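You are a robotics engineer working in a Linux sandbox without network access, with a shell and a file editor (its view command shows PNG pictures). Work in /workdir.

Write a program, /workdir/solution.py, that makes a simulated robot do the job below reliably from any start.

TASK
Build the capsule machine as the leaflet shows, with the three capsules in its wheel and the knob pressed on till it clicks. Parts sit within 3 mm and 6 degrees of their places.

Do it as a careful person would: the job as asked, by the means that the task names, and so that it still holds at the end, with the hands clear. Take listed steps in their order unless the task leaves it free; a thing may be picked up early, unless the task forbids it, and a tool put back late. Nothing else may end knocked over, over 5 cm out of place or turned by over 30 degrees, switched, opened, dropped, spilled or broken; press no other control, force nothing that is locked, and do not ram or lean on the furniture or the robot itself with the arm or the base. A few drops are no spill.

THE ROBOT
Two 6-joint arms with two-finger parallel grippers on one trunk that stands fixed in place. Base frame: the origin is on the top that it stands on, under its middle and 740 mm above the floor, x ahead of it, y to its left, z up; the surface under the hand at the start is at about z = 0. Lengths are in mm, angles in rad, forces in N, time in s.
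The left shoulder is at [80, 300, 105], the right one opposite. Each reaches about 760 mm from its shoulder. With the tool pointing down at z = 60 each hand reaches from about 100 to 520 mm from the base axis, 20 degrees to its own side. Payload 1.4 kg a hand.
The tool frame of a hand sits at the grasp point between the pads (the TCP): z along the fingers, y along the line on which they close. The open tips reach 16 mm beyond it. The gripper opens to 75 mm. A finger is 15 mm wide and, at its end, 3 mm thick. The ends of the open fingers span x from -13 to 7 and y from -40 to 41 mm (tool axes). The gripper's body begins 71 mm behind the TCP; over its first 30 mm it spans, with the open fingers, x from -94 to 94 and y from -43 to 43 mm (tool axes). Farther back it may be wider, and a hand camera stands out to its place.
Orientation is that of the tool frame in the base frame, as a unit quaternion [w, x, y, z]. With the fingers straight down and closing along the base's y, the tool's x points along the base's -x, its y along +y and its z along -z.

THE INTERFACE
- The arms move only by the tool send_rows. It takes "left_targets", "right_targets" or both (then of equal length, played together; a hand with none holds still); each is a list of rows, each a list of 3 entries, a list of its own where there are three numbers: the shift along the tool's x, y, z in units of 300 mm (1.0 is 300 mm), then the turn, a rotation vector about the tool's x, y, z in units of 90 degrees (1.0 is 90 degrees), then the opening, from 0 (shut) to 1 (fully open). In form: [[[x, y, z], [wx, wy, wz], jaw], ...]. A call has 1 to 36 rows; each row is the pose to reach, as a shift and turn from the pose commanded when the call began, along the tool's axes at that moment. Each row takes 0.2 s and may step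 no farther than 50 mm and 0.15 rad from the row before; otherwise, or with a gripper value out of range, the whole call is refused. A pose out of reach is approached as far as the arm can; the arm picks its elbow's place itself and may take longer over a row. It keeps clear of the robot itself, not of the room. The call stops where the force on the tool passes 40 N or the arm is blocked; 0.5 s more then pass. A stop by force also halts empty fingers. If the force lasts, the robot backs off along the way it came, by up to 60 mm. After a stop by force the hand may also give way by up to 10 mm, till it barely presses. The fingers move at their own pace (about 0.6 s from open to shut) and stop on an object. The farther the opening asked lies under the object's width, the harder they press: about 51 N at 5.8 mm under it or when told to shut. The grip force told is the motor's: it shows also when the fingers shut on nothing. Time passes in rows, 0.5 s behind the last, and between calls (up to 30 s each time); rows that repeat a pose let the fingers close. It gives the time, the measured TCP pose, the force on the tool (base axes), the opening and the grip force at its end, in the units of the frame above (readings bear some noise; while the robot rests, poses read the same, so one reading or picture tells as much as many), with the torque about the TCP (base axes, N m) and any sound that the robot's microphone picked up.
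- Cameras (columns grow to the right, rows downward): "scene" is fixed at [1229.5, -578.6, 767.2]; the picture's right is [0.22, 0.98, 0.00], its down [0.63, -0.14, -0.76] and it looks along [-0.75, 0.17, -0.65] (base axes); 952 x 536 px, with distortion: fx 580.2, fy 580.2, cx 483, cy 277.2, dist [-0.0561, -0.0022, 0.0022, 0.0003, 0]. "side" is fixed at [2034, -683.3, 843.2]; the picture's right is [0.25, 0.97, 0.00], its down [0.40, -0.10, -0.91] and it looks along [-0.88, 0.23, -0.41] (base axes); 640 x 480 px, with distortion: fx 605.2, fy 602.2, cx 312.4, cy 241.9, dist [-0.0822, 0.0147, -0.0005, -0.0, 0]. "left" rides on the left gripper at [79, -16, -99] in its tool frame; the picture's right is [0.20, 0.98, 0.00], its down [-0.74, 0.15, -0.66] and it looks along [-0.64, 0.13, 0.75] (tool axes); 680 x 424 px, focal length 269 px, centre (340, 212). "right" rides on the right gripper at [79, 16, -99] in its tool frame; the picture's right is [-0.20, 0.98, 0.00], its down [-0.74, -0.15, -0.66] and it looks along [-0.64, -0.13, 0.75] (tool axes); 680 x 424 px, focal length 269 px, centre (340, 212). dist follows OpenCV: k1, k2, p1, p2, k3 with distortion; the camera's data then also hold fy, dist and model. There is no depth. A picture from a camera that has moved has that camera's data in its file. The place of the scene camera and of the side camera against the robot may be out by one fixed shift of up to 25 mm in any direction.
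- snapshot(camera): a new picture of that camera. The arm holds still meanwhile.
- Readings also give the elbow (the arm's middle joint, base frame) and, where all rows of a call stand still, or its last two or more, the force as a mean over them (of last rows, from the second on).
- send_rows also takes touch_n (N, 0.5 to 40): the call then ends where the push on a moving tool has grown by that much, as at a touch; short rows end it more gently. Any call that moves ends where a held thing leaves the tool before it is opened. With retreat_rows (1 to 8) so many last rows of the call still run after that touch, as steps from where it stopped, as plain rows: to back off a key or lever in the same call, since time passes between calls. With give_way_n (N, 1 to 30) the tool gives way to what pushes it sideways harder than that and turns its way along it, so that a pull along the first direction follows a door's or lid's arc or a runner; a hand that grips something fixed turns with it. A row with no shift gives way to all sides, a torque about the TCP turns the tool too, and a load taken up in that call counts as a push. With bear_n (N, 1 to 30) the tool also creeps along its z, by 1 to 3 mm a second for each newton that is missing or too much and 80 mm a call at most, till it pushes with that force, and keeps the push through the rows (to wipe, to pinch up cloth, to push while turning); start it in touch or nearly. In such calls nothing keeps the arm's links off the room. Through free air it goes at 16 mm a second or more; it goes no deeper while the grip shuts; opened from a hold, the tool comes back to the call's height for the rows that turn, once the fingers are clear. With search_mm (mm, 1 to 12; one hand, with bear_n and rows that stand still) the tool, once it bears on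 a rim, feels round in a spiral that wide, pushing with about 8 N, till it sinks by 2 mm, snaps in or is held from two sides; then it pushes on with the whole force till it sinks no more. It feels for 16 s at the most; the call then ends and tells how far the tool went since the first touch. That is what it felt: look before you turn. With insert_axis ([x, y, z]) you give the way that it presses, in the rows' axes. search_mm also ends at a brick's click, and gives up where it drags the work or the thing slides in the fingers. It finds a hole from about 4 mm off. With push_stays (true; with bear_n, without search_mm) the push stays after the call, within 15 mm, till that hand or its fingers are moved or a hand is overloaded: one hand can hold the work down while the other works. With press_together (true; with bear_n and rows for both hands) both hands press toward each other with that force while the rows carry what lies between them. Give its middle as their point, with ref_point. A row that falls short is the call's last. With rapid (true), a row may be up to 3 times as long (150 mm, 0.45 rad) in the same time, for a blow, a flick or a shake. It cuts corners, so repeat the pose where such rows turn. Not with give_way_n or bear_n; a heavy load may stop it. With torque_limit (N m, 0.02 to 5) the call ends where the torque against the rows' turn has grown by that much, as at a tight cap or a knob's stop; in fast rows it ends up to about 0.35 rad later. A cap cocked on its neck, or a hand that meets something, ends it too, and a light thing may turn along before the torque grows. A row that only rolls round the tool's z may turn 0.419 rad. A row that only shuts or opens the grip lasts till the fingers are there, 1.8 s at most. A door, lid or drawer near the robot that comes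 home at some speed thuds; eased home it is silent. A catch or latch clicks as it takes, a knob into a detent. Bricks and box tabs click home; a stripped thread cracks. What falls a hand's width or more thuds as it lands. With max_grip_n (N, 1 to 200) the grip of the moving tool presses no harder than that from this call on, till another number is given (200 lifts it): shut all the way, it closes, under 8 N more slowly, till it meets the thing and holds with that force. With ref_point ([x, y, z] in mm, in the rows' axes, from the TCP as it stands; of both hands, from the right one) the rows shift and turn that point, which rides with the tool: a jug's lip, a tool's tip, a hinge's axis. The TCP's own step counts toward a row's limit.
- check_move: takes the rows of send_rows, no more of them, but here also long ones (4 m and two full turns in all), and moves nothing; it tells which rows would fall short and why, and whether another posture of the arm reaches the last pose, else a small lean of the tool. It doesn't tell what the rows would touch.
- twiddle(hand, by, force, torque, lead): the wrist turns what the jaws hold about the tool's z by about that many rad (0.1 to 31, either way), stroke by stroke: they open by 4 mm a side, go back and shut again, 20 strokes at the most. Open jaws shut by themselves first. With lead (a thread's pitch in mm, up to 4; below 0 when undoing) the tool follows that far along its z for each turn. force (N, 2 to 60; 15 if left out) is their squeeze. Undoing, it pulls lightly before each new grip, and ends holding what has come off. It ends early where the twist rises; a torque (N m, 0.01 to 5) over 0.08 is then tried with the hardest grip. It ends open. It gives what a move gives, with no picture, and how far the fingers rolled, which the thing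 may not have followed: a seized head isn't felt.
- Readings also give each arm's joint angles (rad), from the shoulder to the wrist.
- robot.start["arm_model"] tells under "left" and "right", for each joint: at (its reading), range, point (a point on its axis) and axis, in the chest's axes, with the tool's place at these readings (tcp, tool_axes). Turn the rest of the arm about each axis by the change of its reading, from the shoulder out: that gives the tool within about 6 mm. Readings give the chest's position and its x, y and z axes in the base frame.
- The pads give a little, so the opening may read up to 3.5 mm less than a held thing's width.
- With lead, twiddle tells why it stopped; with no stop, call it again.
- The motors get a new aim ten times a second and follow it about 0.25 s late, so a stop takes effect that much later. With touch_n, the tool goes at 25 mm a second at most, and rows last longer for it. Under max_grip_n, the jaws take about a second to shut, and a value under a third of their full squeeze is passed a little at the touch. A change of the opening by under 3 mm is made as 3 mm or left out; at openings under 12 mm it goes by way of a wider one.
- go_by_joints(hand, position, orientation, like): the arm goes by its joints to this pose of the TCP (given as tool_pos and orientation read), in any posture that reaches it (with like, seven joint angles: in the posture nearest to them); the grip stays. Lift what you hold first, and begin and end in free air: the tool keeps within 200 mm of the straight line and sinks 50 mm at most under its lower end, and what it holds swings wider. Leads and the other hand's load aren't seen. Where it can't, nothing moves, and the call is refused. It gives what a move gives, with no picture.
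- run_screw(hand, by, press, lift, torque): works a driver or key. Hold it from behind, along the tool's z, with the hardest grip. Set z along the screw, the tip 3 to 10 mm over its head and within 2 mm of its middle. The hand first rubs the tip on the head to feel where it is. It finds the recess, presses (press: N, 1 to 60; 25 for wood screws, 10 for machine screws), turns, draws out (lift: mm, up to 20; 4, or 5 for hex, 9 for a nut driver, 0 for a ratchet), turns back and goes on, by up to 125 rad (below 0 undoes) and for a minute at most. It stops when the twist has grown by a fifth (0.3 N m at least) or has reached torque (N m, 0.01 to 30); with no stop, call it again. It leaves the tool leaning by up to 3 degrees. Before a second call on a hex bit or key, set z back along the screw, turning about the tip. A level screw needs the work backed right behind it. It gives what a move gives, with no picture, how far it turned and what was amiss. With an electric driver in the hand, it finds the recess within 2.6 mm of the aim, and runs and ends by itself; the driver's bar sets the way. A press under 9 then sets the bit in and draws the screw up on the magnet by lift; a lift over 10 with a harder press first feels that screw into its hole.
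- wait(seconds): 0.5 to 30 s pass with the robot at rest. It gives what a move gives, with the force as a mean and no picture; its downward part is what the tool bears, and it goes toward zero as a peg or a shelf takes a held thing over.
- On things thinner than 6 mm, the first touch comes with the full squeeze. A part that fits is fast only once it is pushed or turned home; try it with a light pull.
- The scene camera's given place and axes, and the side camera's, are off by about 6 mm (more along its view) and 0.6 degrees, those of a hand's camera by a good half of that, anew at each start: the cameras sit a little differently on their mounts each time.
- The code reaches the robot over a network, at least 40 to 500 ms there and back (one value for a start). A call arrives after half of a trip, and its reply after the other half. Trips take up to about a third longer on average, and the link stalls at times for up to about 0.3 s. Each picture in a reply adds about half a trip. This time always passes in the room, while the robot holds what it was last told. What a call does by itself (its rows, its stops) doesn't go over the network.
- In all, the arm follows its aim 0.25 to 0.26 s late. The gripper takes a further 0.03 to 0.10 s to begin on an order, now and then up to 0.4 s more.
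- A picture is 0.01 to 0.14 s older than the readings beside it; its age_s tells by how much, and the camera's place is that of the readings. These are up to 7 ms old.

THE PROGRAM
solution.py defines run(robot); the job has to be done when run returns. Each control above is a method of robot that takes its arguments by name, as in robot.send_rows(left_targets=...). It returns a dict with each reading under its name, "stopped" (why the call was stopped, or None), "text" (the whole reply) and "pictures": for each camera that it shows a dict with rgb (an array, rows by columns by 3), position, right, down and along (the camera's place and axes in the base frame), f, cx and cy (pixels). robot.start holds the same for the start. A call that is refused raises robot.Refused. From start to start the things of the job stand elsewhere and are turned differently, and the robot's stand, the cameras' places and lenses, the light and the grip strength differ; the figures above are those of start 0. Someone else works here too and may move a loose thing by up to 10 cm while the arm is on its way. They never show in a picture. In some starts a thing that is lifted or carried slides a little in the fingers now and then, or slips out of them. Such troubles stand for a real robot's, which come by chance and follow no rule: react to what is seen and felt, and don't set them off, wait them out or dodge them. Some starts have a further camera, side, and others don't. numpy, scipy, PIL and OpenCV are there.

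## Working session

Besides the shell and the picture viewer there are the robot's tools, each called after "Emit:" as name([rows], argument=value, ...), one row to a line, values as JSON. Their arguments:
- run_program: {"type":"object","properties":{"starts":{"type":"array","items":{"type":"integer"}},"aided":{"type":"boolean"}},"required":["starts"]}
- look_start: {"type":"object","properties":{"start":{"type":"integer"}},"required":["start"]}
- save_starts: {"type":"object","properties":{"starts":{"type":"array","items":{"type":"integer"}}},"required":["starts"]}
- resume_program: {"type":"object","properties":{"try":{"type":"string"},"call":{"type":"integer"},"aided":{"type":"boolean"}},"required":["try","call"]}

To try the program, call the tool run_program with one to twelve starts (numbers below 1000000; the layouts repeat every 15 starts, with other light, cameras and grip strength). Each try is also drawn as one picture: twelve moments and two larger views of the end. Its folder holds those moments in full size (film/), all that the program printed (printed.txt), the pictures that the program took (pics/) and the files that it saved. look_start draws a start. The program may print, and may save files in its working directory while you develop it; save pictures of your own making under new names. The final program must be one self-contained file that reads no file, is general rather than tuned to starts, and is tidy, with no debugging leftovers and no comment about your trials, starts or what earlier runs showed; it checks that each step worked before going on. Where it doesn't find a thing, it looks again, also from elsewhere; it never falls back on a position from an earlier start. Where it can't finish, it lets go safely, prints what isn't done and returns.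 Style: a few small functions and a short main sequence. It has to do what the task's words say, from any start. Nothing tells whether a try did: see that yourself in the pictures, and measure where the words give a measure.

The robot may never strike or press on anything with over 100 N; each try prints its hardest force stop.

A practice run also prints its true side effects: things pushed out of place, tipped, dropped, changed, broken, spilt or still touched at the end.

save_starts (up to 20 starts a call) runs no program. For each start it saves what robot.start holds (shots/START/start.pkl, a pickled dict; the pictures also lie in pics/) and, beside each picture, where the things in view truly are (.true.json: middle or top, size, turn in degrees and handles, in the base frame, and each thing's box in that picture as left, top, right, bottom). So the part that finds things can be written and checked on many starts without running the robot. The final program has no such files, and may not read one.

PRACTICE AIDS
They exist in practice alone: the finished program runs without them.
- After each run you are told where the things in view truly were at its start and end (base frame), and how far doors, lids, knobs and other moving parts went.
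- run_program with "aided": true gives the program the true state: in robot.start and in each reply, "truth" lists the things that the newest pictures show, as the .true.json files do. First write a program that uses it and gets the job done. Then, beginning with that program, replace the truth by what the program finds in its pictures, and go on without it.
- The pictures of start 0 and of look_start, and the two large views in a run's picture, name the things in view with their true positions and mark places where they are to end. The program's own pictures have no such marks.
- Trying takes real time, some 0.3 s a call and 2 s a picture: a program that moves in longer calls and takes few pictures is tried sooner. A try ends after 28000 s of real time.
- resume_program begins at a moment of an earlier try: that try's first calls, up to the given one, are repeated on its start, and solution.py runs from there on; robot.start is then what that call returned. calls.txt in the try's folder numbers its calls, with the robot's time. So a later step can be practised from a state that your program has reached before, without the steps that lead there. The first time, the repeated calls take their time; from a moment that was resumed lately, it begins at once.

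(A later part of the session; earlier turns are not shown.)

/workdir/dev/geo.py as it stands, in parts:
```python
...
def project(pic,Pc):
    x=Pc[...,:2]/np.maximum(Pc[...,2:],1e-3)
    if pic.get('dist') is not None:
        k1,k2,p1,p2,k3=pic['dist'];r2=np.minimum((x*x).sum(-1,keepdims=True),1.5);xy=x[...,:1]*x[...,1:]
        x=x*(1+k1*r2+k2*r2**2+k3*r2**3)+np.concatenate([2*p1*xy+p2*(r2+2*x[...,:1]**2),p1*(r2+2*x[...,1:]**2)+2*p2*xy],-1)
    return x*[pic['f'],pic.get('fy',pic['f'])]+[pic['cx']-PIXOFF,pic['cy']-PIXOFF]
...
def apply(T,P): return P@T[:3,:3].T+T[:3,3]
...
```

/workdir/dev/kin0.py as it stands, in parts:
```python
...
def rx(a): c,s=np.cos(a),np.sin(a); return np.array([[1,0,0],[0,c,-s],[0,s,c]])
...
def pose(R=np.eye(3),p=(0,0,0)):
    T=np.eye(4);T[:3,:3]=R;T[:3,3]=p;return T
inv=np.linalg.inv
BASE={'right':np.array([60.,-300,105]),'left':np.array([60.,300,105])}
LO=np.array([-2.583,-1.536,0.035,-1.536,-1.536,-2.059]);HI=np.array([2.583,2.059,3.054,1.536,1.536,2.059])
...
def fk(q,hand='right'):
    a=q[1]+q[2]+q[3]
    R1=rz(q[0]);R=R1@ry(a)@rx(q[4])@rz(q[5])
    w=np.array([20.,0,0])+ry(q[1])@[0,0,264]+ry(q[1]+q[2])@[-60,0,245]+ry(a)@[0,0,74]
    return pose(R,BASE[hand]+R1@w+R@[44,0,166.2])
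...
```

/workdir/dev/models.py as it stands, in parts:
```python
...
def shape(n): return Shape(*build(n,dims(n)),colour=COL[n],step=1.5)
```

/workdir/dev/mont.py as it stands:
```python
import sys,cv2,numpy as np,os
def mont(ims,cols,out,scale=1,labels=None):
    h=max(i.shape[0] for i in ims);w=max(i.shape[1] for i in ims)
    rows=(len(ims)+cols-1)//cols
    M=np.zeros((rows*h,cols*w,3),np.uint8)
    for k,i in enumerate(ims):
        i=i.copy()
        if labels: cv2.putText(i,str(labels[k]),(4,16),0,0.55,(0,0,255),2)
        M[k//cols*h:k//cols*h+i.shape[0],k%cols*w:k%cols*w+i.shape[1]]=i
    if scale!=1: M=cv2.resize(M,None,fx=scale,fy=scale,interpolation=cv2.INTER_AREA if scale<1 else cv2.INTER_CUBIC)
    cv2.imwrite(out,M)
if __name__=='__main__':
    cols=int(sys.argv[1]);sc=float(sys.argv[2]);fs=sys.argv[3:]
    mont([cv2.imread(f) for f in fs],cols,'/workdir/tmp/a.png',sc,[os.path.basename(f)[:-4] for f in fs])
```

View /workdir/tmp/a.png

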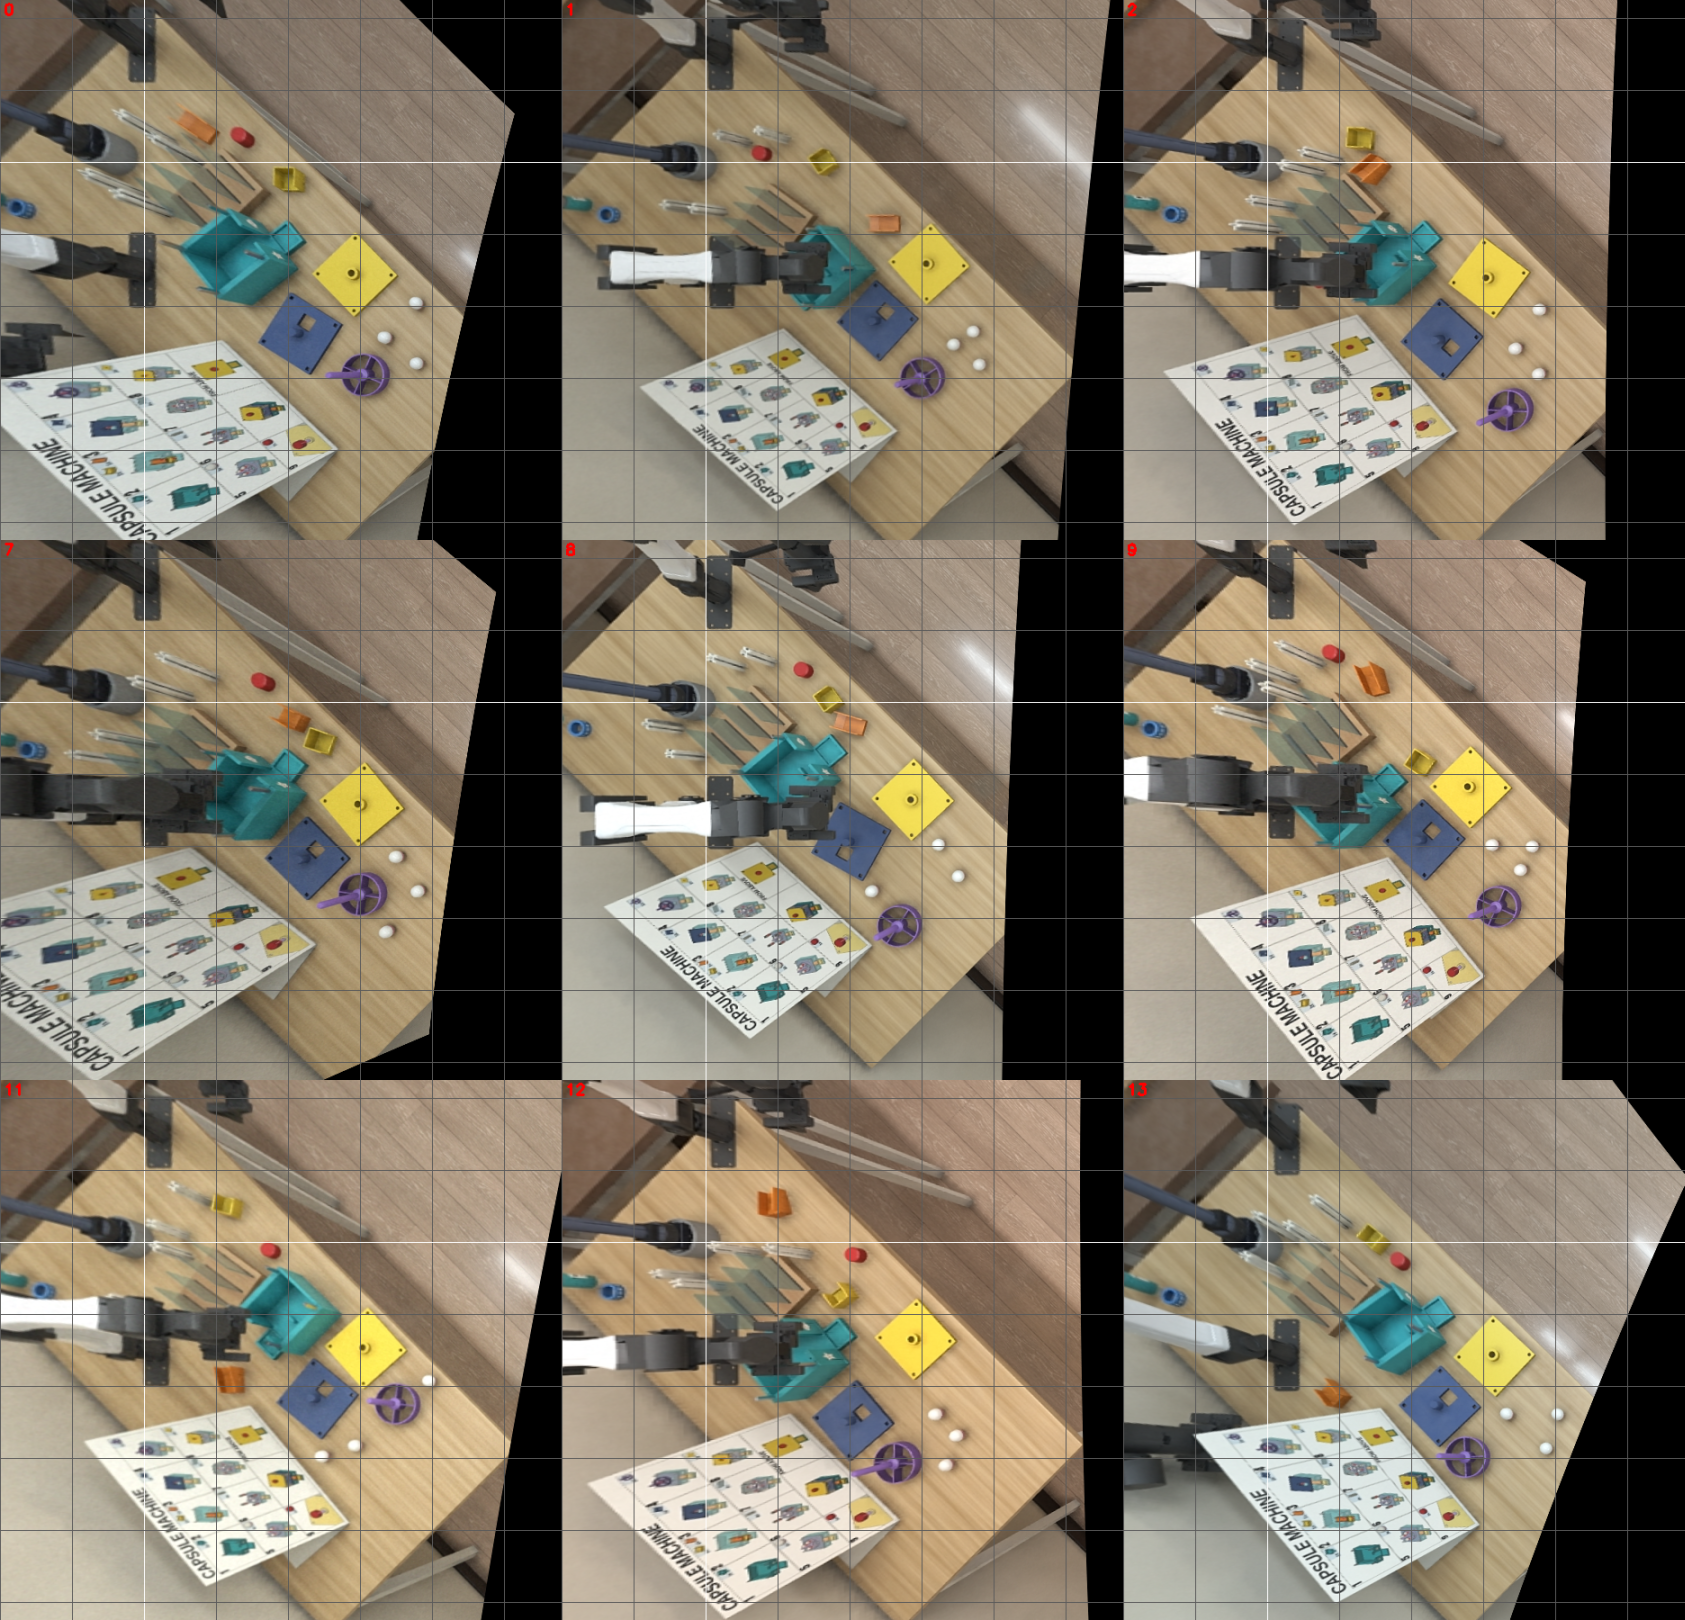

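```bash
cd /workdir/dev; cat > an5.py <<'EOF'
exec(open('kin0.py').read());exec(open('view0.py').read())
from scipy.optimize import minimize
def pts(w):
    P=[[x,s*(w/2+y),z,1.5] for s in(-1,1) for x0,x1,z,t in((-6,6.5,15,3),(-24,10,-12,6),(-55,14,-56,20),(-94,15,-68,20),(-94,15,-78,20)) for x in(x0,x1) for y in(0,t)]
    P=np.array(P);P[P[:,2]<-20,3]=6
    return np.vstack([P,[[x,y,-95,6] for x in(-80,-5) for y in(-48,48)],[[82,16,-103,20]],[[-44,0,-130,36]]])
def best(zc,w,ymax,cz=9,N=40):
    P=pts(w);rng=np.random.default_rng(0);B=None
    def con(x):
        T=fk(np.r_[0,x[:5]]);c=T[:3,:3]@[x[5],0,x[6]]+T[:3,3];z=P[:,:3]@T[2,:3]+T[2,3]
        return np.r_[z-P[:,3],(ymax-abs(T[2,1]))*100,.3-abs(c[2]-zc)]
    def f(x): T=fk(np.r_[0,x[:5]]);c=T[:3,:3]@[x[5],0,x[6]]+T[:3,3];return -np.hypot(*(c-BASE['right'])[:2])/10
    for i in range(N):
        x0=np.r_[1.2,.5,.6,rng.uniform(-.8,.8),rng.uniform(-2,2),0,0]
        s=minimize(f,x0,constraints=dict(type='ineq',fun=con),bounds=list(zip(LO[1:]+.03,HI[1:]-.03))[:1]+[(.33,3)]+list(zip(LO[3:]+.03,HI[3:]-.03))+[(-6,3),(-10,cz)],method='SLSQP')
        if con(s.x).min()>-.2 and (B is None or s.fun<B.fun): B=s
    T=fk(np.r_[0,B.x[:5]]);print(zc,w,ymax,round(-B.fun*10),np.degrees(B.x[:5]).round(0),B.x[5:],T[2,:3])
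for ym in(.02,.2,.35,.5): best(15,46,ym)
best(100,40,.02,6);best(108,40,.02,6)
EOF
python3 an5.py
```

```text
15 46 0.02 697 [77. 19. 32.  0.  2.] [3. 9.] [-0.8   0.02 -0.6 ]
15 46 0.2 706 [77. 19. 29.  4. 17.] [3. 9.] [-0.79  0.2  -0.57]
15 46 0.35 714 [78. 19. 26.  5. 24.] [3. 9.] [-0.78  0.3  -0.55]
15 46 0.5 714 [78. 19. 26.  5. 24.] [3. 9.] [-0.78  0.3  -0.55]
100 40 0.02 781 [ 83.  19. -13.   0.   1.] [3. 6.] [-1.    0.02  0.02]
108 40 0.02 784 [ 84.  19. -19.   0.   1.] [3. 6.] [-1.    0.02  0.09]
```

```bash
cd /workdir/dev; cat > rect.py <<'EOF'
exec(open('ba0.py').read())
def rectify(v,T,ax,lim,sc,grid=10,gam=.85):
    """plane z=0 of T, x right, y up"""
    X,Y=np.meshgrid(np.arange(lim[0],lim[1],1/sc),np.arange(lim[3],lim[2],-1/sc))
    u=project(v['pic'],apply(inv(v['C'])@T,np.dstack([X,Y,0*X])))
    im=cv2.remap((255*(v['pic']['rgb'][...,::-1]/255.)**gam).astype(np.uint8),u.astype(np.float32),None,cv2.INTER_CUBIC)
    for x in range(int(np.ceil(lim[0]/grid))*grid,int(lim[1]),grid):
        for y in range(int(np.ceil(lim[2]/grid))*grid,int(lim[3]),grid):
            cv2.circle(im,(int(round((x-lim[0])*sc)),int(round((lim[3]-y)*sc))),2 if x==0 or y==0 else 1,(0,0,255) if x%(5*grid)==0 or y%(5*grid)==0 else (255,0,0),-1)
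    return im
if __name__=='__main__':
    parts,V,D=pickle.load(open('../tmp/ba2.pkl','rb'))
    pn=[T for n,T in parts if n=='pane'];R=pose(pn[0][:3,:3],[*np.mean([T[:2,3] for T in pn],0),0]);print([ (inv(R)@T)[:3,3] for T in pn])
    a=[rectify(V[k],R@pose(p=(0,0,18)),0,(-90,90,-125,125),2.6) for k in(17,0,5,25)]
    mont(a,4,'../tmp/a1.png')
    F=pose(rx(np.pi/2))
    b=[rectify(V[k],pose(p=(0,0,-10))@pn[j]@F,0,(-75,75,0,105),4.1) for k,j in((17,0),(5,3),(5,2),(26,0),(18,0),(0,2))]
    mont(b,3,'../tmp/a2.png')
    mont([cv2.imread('../tmp/a1.png')],1,'../tmp/a1.png');A,B=cv2.imread('../tmp/a1.png'),cv2.imread('../tmp/a2.png');w=min(A.shape[1],B.shape[1]);cv2.imwrite('../tmp/a.png',np.vstack([A[:,:w],B[:,:w]]))
EOF
python3 rect.py
```

```text
[array([ -0.5 , -75.04,  10.  ]), array([  0.02, -24.64,  10.  ]), array([ 0.22, 25.02, 10.  ]), array([ 0.26, 74.66, 10.  ])]
```

View /workdir/tmp/a.png

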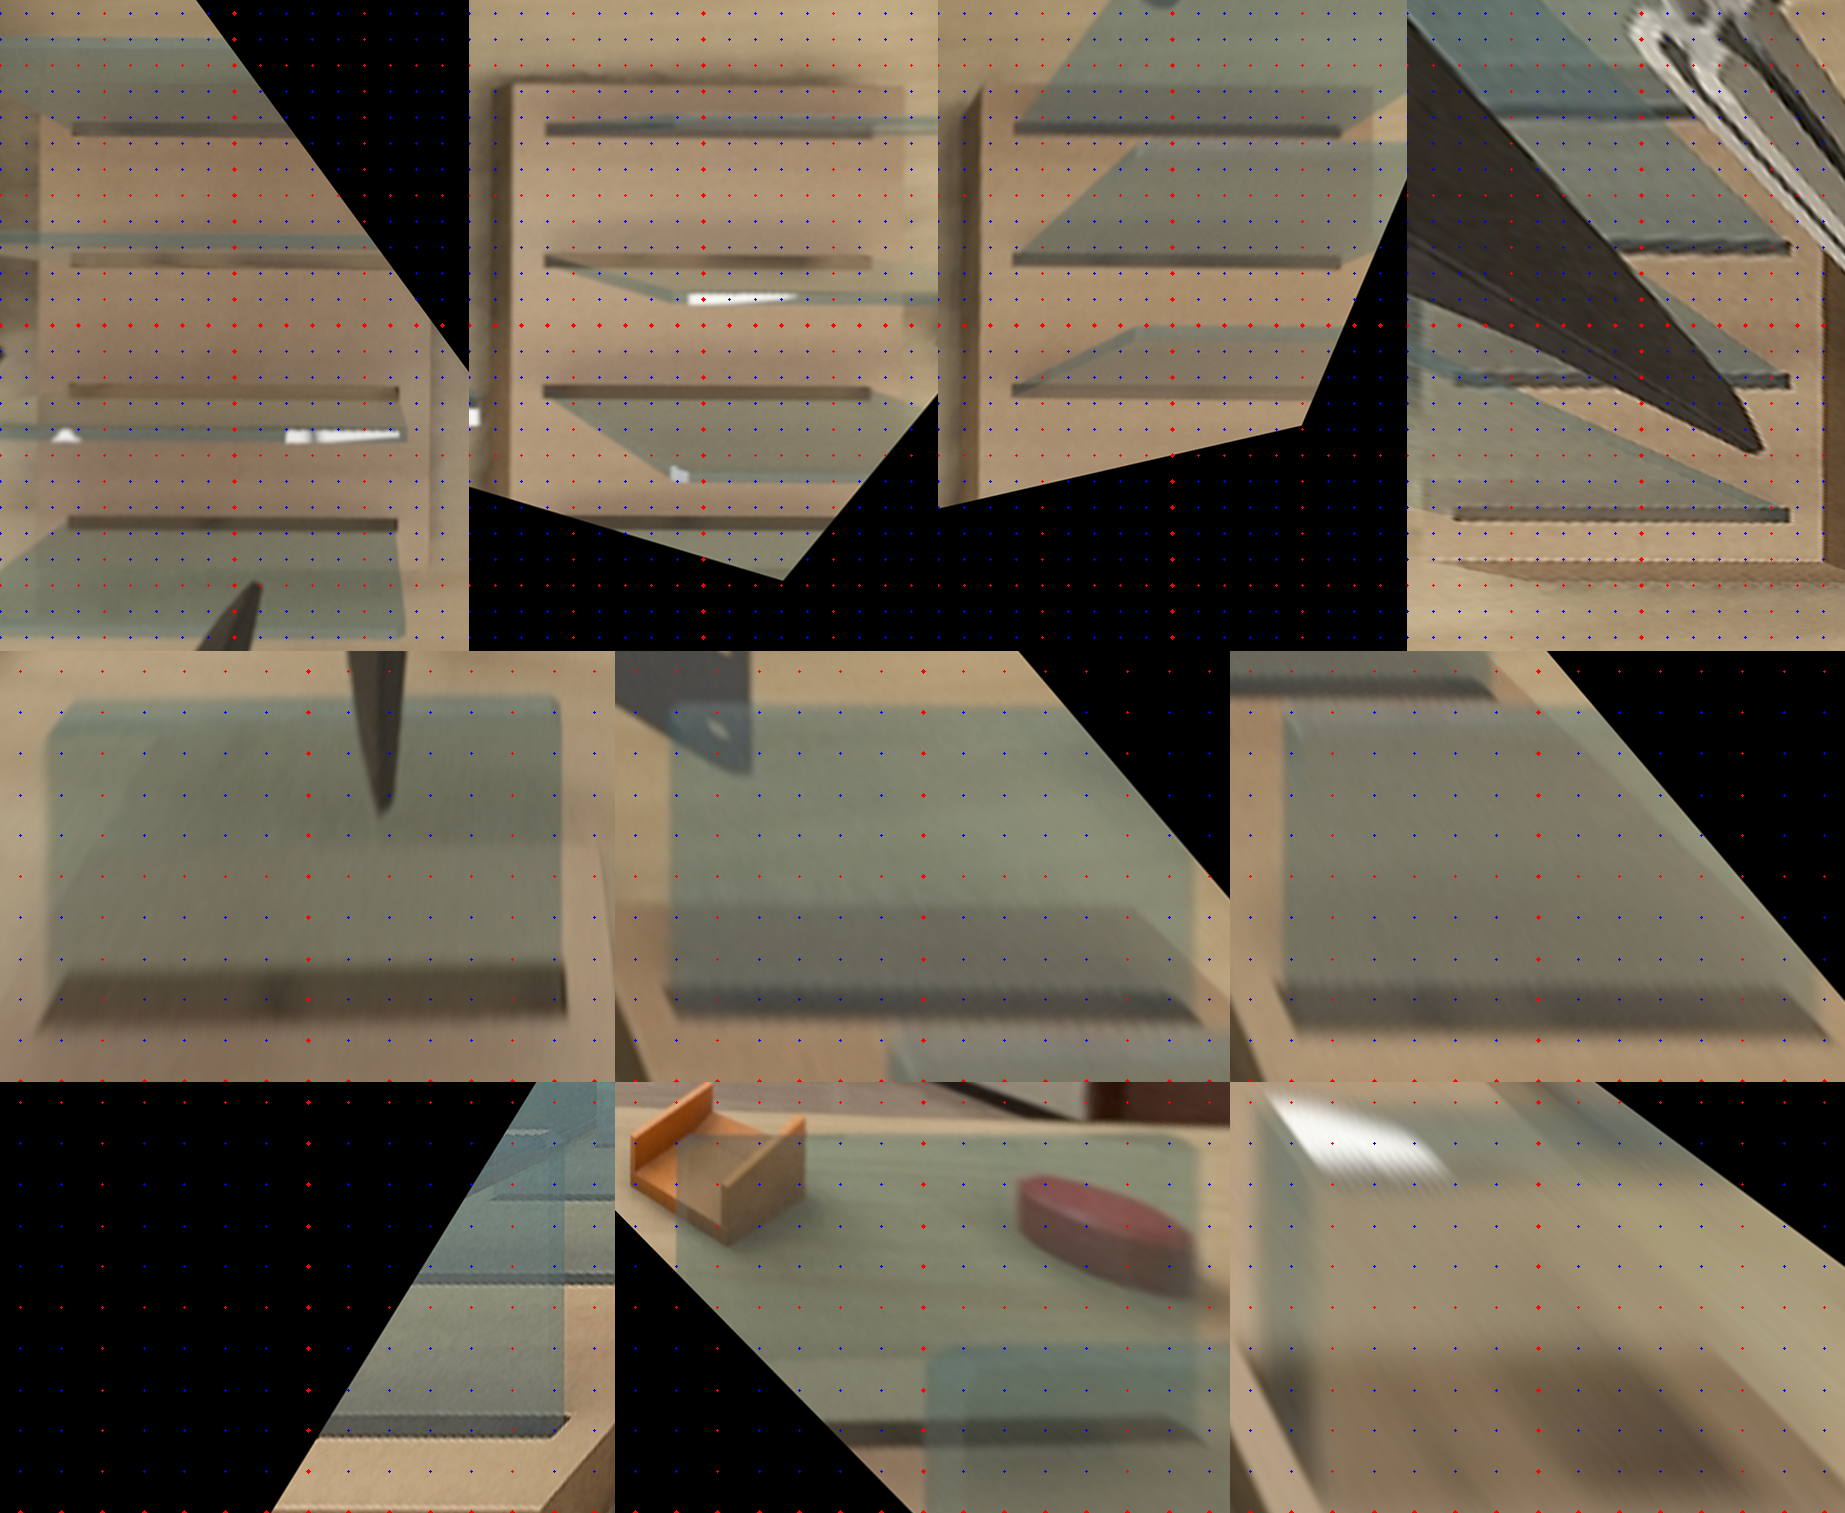

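```bash
cd /workdir; ls; ls dev; wc -l dev/*.py; cat dev/geo.py dev/models.py
```

```text
dev
pics
runs
shots
solution.py
start0
tmp
an1.py
an2.py
an3.py
an4.py
an5.py
ba0.py
ba1.py
ba2.py
crops.py
e1.py
e2.py
e3.py
geo.py
kin0.py
meas.py
models.py
mont.py
rect.py
showlog.py
view0.py
    9 dev/an1.py
   46 dev/an2.py
   13 dev/an3.py
   11 dev/an4.py
   19 dev/an5.py
   40 dev/ba0.py
   17 dev/ba1.py
   61 dev/ba2.py
    4 dev/crops.py
   30 dev/e1.py
   33 dev/e2.py
   31 dev/e3.py
   85 dev/geo.py
   46 dev/kin0.py
   45 dev/meas.py
   49 dev/models.py
   14 dev/mont.py
   19 dev/rect.py
    4 dev/showlog.py
   61 dev/view0.py
  637 total
import numpy as np, cv2
from scipy.spatial import ConvexHull
from scipy.spatial.transform import Rotation

def box(x0,x1,y0,y1,z0,z1):
    return np.array([[x,y,z] for x in(x0,x1) for y in(y0,y1) for z in(z0,z1)],float)
def lathe(profile,x=0,y=0,n=32,phase=0):
    a=(np.arange(n)+phase)*2*np.pi/n
    return np.array([[x+r*np.cos(t),y+r*np.sin(t),z] for r,z in profile for t in a])
def square(profile,x=0,y=0):
    return np.array([[x+a*r,y+b*r,z] for r,z in profile for a in(-1,1) for b in(-1,1)],float)
def turned(P,k):
    c,s=np.cos(k*np.pi/2),np.sin(k*np.pi/2);return P@np.array([[c,s,0],[-s,c,0],[0,0,1]])

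class Shape:
    def __init__(self,solids,cuts=(),colour=None,step=2.0):
        self.colour=colour;self.planes=[];E=[];off=0;self.ns=len(solids)
        for V in list(solids)+list(cuts):
            h=ConvexHull(V);eq=h.equations
            self.planes.append(eq[np.unique(np.round(eq,4)+0.0,axis=0,return_index=True)[1]])
            for i,(tri,nb) in enumerate(zip(h.simplices,h.neighbors)):
                for k in range(3):
                    c=eq[i,:3]@eq[nb[k],:3]
                    if nb[k]>i and c<0.99995:
                        a,b=tri[(k+1)%3],tri[(k+2)%3];L=np.linalg.norm(V[a]-V[b]);n=max(1,int(L/step))
                        E+=[[a+off,b+off,(j+.5)/n,c>0.87,L/n,*eq[i,:3],*eq[nb[k],:3]] for j in range(n)]
            off+=len(V)
        E=np.array(E);self.V=np.vstack(list(solids)+list(cuts));self.a,self.b=E[:,0].astype(int),E[:,1].astype(int);self.t=E[:,2:3]
        self.P=self.V[self.a]*(1-self.t)+self.V[self.b]*self.t
        d=self.V[self.b]-self.V[self.a];self.D=d/np.linalg.norm(d,axis=1)[:,None]
        self.soft,self.len,self.n1,self.n2=E[:,3]>0,E[:,4],E[:,5:8],E[:,8:11]
        self.balls=[((V.min(0)+V.max(0))/2,np.linalg.norm(np.ptp(V,axis=0))/2+.01) for V in list(solids)+list(cuts)]
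    def cast(self,o,D):
        best=np.full(len(D),np.inf);N=np.zeros((len(D),3))
        def span(eq,D):
            den=D@eq[:,:3].T;t=-(eq[:,:3]@o+eq[:,3])/np.where(np.abs(den)<1e-9,1e-9,den)
            ti=np.where(den<=-1e-9,t,-1e9);to=np.where(den>-1e-9,t,1e9)
            i,j=ti.argmax(1),to.argmin(1);r=np.arange(len(D))
            return ti[r,i],to[r,j],eq[i,:3],eq[j,:3]
        for eq,(c,rad) in zip(self.planes[:self.ns],self.balls):
            s=D@(c-o);k=np.nonzero((c-o)@(c-o)-s*s<rad*rad)[0]
            if not len(k): continue
            t0,t1,n0,_=span(eq,D[k]);m=(t0<t1)&(t0>0);k,t0,t1,n0=k[m],t0[m],t1[m],n0[m]
            if not len(k): continue
            for cq in self.planes[self.ns:]:
                c0,c1,_,nc=span(cq,D[k]);m=(c0<=t0)&(t0<c1)
                t0[m]=c1[m];n0[m]=-nc[m]
            m=(t0<t1)&(t0<best[k]);best[k[m]]=t0[m];N[k[m]]=n0[m]
        return best,N

def project(pic,Pc):
    x=Pc[...,:2]/np.maximum(Pc[...,2:],1e-3)
    if pic.get('dist') is not None:
        k1,k2,p1,p2,k3=pic['dist'];r2=np.minimum((x*x).sum(-1,keepdims=True),1.5);xy=x[...,:1]*x[...,1:]
        x=x*(1+k1*r2+k2*r2**2+k3*r2**3)+np.concatenate([2*p1*xy+p2*(r2+2*x[...,:1]**2),p1*(r2+2*x[...,1:]**2)+2*p2*xy],-1)
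    return x*[pic['f'],pic.get('fy',pic['f'])]+[pic['cx']-PIXOFF,pic['cy']-PIXOFF]
PIXOFF=0.5
def campose(pic):
    T=np.eye(4);T[:3,:3]=Rotation.from_matrix(np.array([pic['right'],pic['down'],pic['along']]).T).as_matrix();T[:3,3]=pic['position'];return T
def apply(T,P): return P@T[:3,:3].T+T[:3,3]
def unit(v): return v/np.linalg.norm(v,axis=-1,keepdims=True)
def cast_all(bodies,D):
    best=np.full(len(D),np.inf);N=np.zeros((len(D),3));who=np.full(len(D),-1)
    for i,(S,T) in enumerate(bodies):
        t,n=S.cast(-T[:3,3]@T[:3,:3],D@T[:3,:3]);m=t<best
        best[m]=t[m];N[m]=n[m]@T[:3,:3].T;who[m]=i
    return best,N,who
def visible_edges(pic,bodies,i,px=3.0,seed=0):
    """bodies: (shape, pose in camera frame)"""
    S,T=bodies[i];P=apply(T,S.P);V=unit(P);H,W=pic['rgb'].shape[:2]
    f1=(S.n1@T[:3,:3].T*V).sum(1);f2=(S.n2@T[:3,:3].T*V).sum(1)
    u=project(pic,P);du=project(pic,P+.1*S.D@T[:3,:3].T)-u;L=np.linalg.norm(du,axis=1)*10
    ok=(P[:,2]>20)&(~S.soft|(f1*f2<0))&(u[:,0]>3)&(u[:,0]<W-4)&(u[:,1]>3)&(u[:,1]<H-4)&(L>.25*pic['f']/P[:,2])
    ok&=(np.arange(len(P))*0.618034+seed)%1<L*S.len/px
    k=np.nonzero(ok)[0]
    if not len(k): return k,np.zeros((0,2)),np.zeros((0,2),int),np.zeros((0,2,3))
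    tn=unit(du[k]);nrm=np.stack([tn[:,1],-tn[:,0]],1)
    x=P[k]/P[k,2:];o=np.c_[nrm,np.zeros(len(k))]*1.2/pic['f']
    t,N,who=cast_all(bodies,unit(np.vstack([x,x-o,x+o])));n=len(k)
    t=t.reshape(3,n);N=N.reshape(3,n,3);who=who.reshape(3,n)
    d=np.linalg.norm(P[k],axis=1)
    real=(who[1]!=who[2])|((N[1]*N[2]).sum(1)<0.85)
    near=((who[1]==i)&(np.abs(t[1]-d)<8*d/pic['f']+1))|((who[2]==i)&(np.abs(t[2]-d)<8*d/pic['f']+1))
    m=(t[0]>d-0.4)&real&near
    return k[m],nrm[m],who[1:,m].T,N[1:,m].transpose(1,0,2)
from geo import *
CORN=[(-1,-1),(1,-1),(1,1),(-1,1)]
DIM=dict(
 housing=dict(H=72,sw=18,bw=7,fw=7,fl=4,op=27,peg=4,pc=68,pt=2,pz=103,tx=32,ti=28,th=9,ty0=-135,ty1=-84,ty2=-79,tf=4,rx=11,ry0=-33,ry1=-27,rz=11,top=108),
 deck=dict(t=6,h=5,pc=68,r=10,r2=9,zc=26,hx=19,hy0=-53,hy1=-15),
 lid=dict(t=6,h=4.5,pc=68,r=16,ri=9,z=16),
 wheel=dict(R=55.5,Ri=52,h=20,sp=1.5,hs=20,hub=16,hh=28,sr=7.5,s2=6,sz=114),
 cup=dict(w=3,fl=3,low=9,lw=3),
 ramp=dict(w=3,z0=10,z1=26,zk=17,yk=-12,h0=26,h1=40),
 post=dict(g=2.7,gd=4.5,h=82,fz=77,fg=4.5,r=3.5,r2=2.2,pz=91),
 knob=dict(r=18,h=20,r2=16.5,z=18),
 capsule=dict(r=16,z=15),
 pane=dict(t=2),
 finger=dict(x0=6,x1=-6,z0=15,t0=2.5,x2=8.5,z2=-12,t2=8,x3=13,z3=-56,t3=20,x4=14.5,z4=-68,b2=-25,b3=-55,bz=-56))
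def build(name,d):
    class _: pass
    p=_();p.__dict__.update(d)
    if name=='housing':
        S=[box(-79,79,-79,79,0,p.fl),box(-79,79,79-p.bw,79,0,p.H),box(-p.rx,p.rx,p.ry0,p.ry1,0,p.rz),box(-p.tx,p.tx,-139,p.ty2,0,p.th)]
        for s in(-1,1): S+=[box(s*79,s*(79-p.sw),-79,79,0,p.H),box(s*79,s*p.op,-79,-79+p.fw,0,p.H)]
        return S,[box(-p.ti,p.ti,p.ty0,p.ty1,p.tf,20)]
    if name=='pegs': return [square([(p.peg,p.H),(p.peg,p.pz),(p.pt,p.top)],a*p.pc,b*p.pc) for a,b in CORN],[]
    if name=='deck':
        return [box(-79,79,-79,79,0,p.t),lathe([(p.r,0),(p.r,p.zc),(p.r2,28)])],[square([(p.h,-1),(p.h,p.t+.01)],a*p.pc,b*p.pc) for a,b in CORN]+[box(-p.hx,p.hx,p.hy0,p.hy1,-1,p.t+.01)]
    if name=='lid':
        return [box(-79,79,-79,79,0,p.t),lathe([(p.r,p.t),(p.r,p.z)])],[lathe([(p.h,-1),(p.h,p.t+.01)],a*p.pc,b*p.pc,16) for a,b in CORN]+[lathe([(p.ri,-1),(p.ri,p.z+.01)])]
    if name=='wheel':
        S=[]
        n=40
        for k in range(n):
            S.append(np.array([[r*np.cos(a),r*np.sin(a),z] for r in(p.R,p.Ri) for a in(k*2*np.pi/n,(k+1)*2*np.pi/n) for z in(0,p.h)]))
        return S+[turned(box(0,p.Ri+1,-p.sp,p.sp,0,p.hs),k+.5) for k in range(4)]+[lathe([(p.hub,0),(p.hub,p.hh)]),lathe([(p.sr,p.hh),(p.sr,p.sz),(p.s2,118)],n=24)],[]
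    if name=='cup':
        return [box(-27,27,-24,24,0,p.fl),box(-27,27,-24,-24+p.w,0,28),box(-27,27,24-p.lw,24,0,p.low)]+[box(s*27,s*(27-p.w),-24,24,0,28) for s in(-1,1)],[]
    if name=='ramp':
        ext=lambda x0,x1,yz:np.array([[x,y,z] for x in(x0,x1) for y,z in yz],float)
        return [ext(-22,22,[(-34,0),(-34,p.z0),(p.yk,p.zk),(p.yk,0)]),ext(-22,22,[(34,0),(34,p.z1),(p.yk,p.zk),(p.yk,0)])]+[ext(s*22,s*(22-p.w),[(-34,0),(-34,p.h0),(34,p.h1),(34,0)]) for s in(-1,1)],[]
    if name=='post':
        c=np.array([[x,y,z] for g,z in((p.g,0),(p.g,p.fz),(p.fg,p.h)) for x in(g,11) for y in(g,11)],float)
        return [turned(c,k) for k in range(4)]+[square([(11-p.gd,0),(11-p.gd,p.h)]),lathe([(p.r,p.h),(p.r,p.pz),(p.r2,94)],n=16)],[]
    if name=='knob': return [lathe([(p.r,0),(p.r,p.z),(p.r2,p.h)])],[]
    if name=='capsule': return [lathe([(p.r*np.sin(a),p.z-p.r*np.cos(a)) for a in np.linspace(.36,np.pi-.1,13)],n=24)],[]
    if name=='pane': return [box(-61,61,-p.t,p.t,0,83)],[]
    if name=='finger':
        L=[(p.x0,p.x1,p.z0,p.t0),(p.x2,p.b2,p.z2,p.t2),(p.x3,p.b3,p.z3,p.t3),(p.x4,-94,p.z4,p.t3)]
        return [np.array([[x,y,z] for x0,x1,z,t in L[i:i+2] for x in(x0,x1) for y in(0,t)],float) for i in range(3)],[]
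COL=dict(housing='teal',pegs=None,deck='blue',lid='yellow',wheel='purple',cup='yellow',ramp='orange',post='white',knob='red',capsule=None,pane=None,finger='dark')
def dims(n): return DIM['housing' if n=='pegs' else n]
def shape(n): return Shape(*build(n,dims(n)),colour=COL[n],step=1.5)
```

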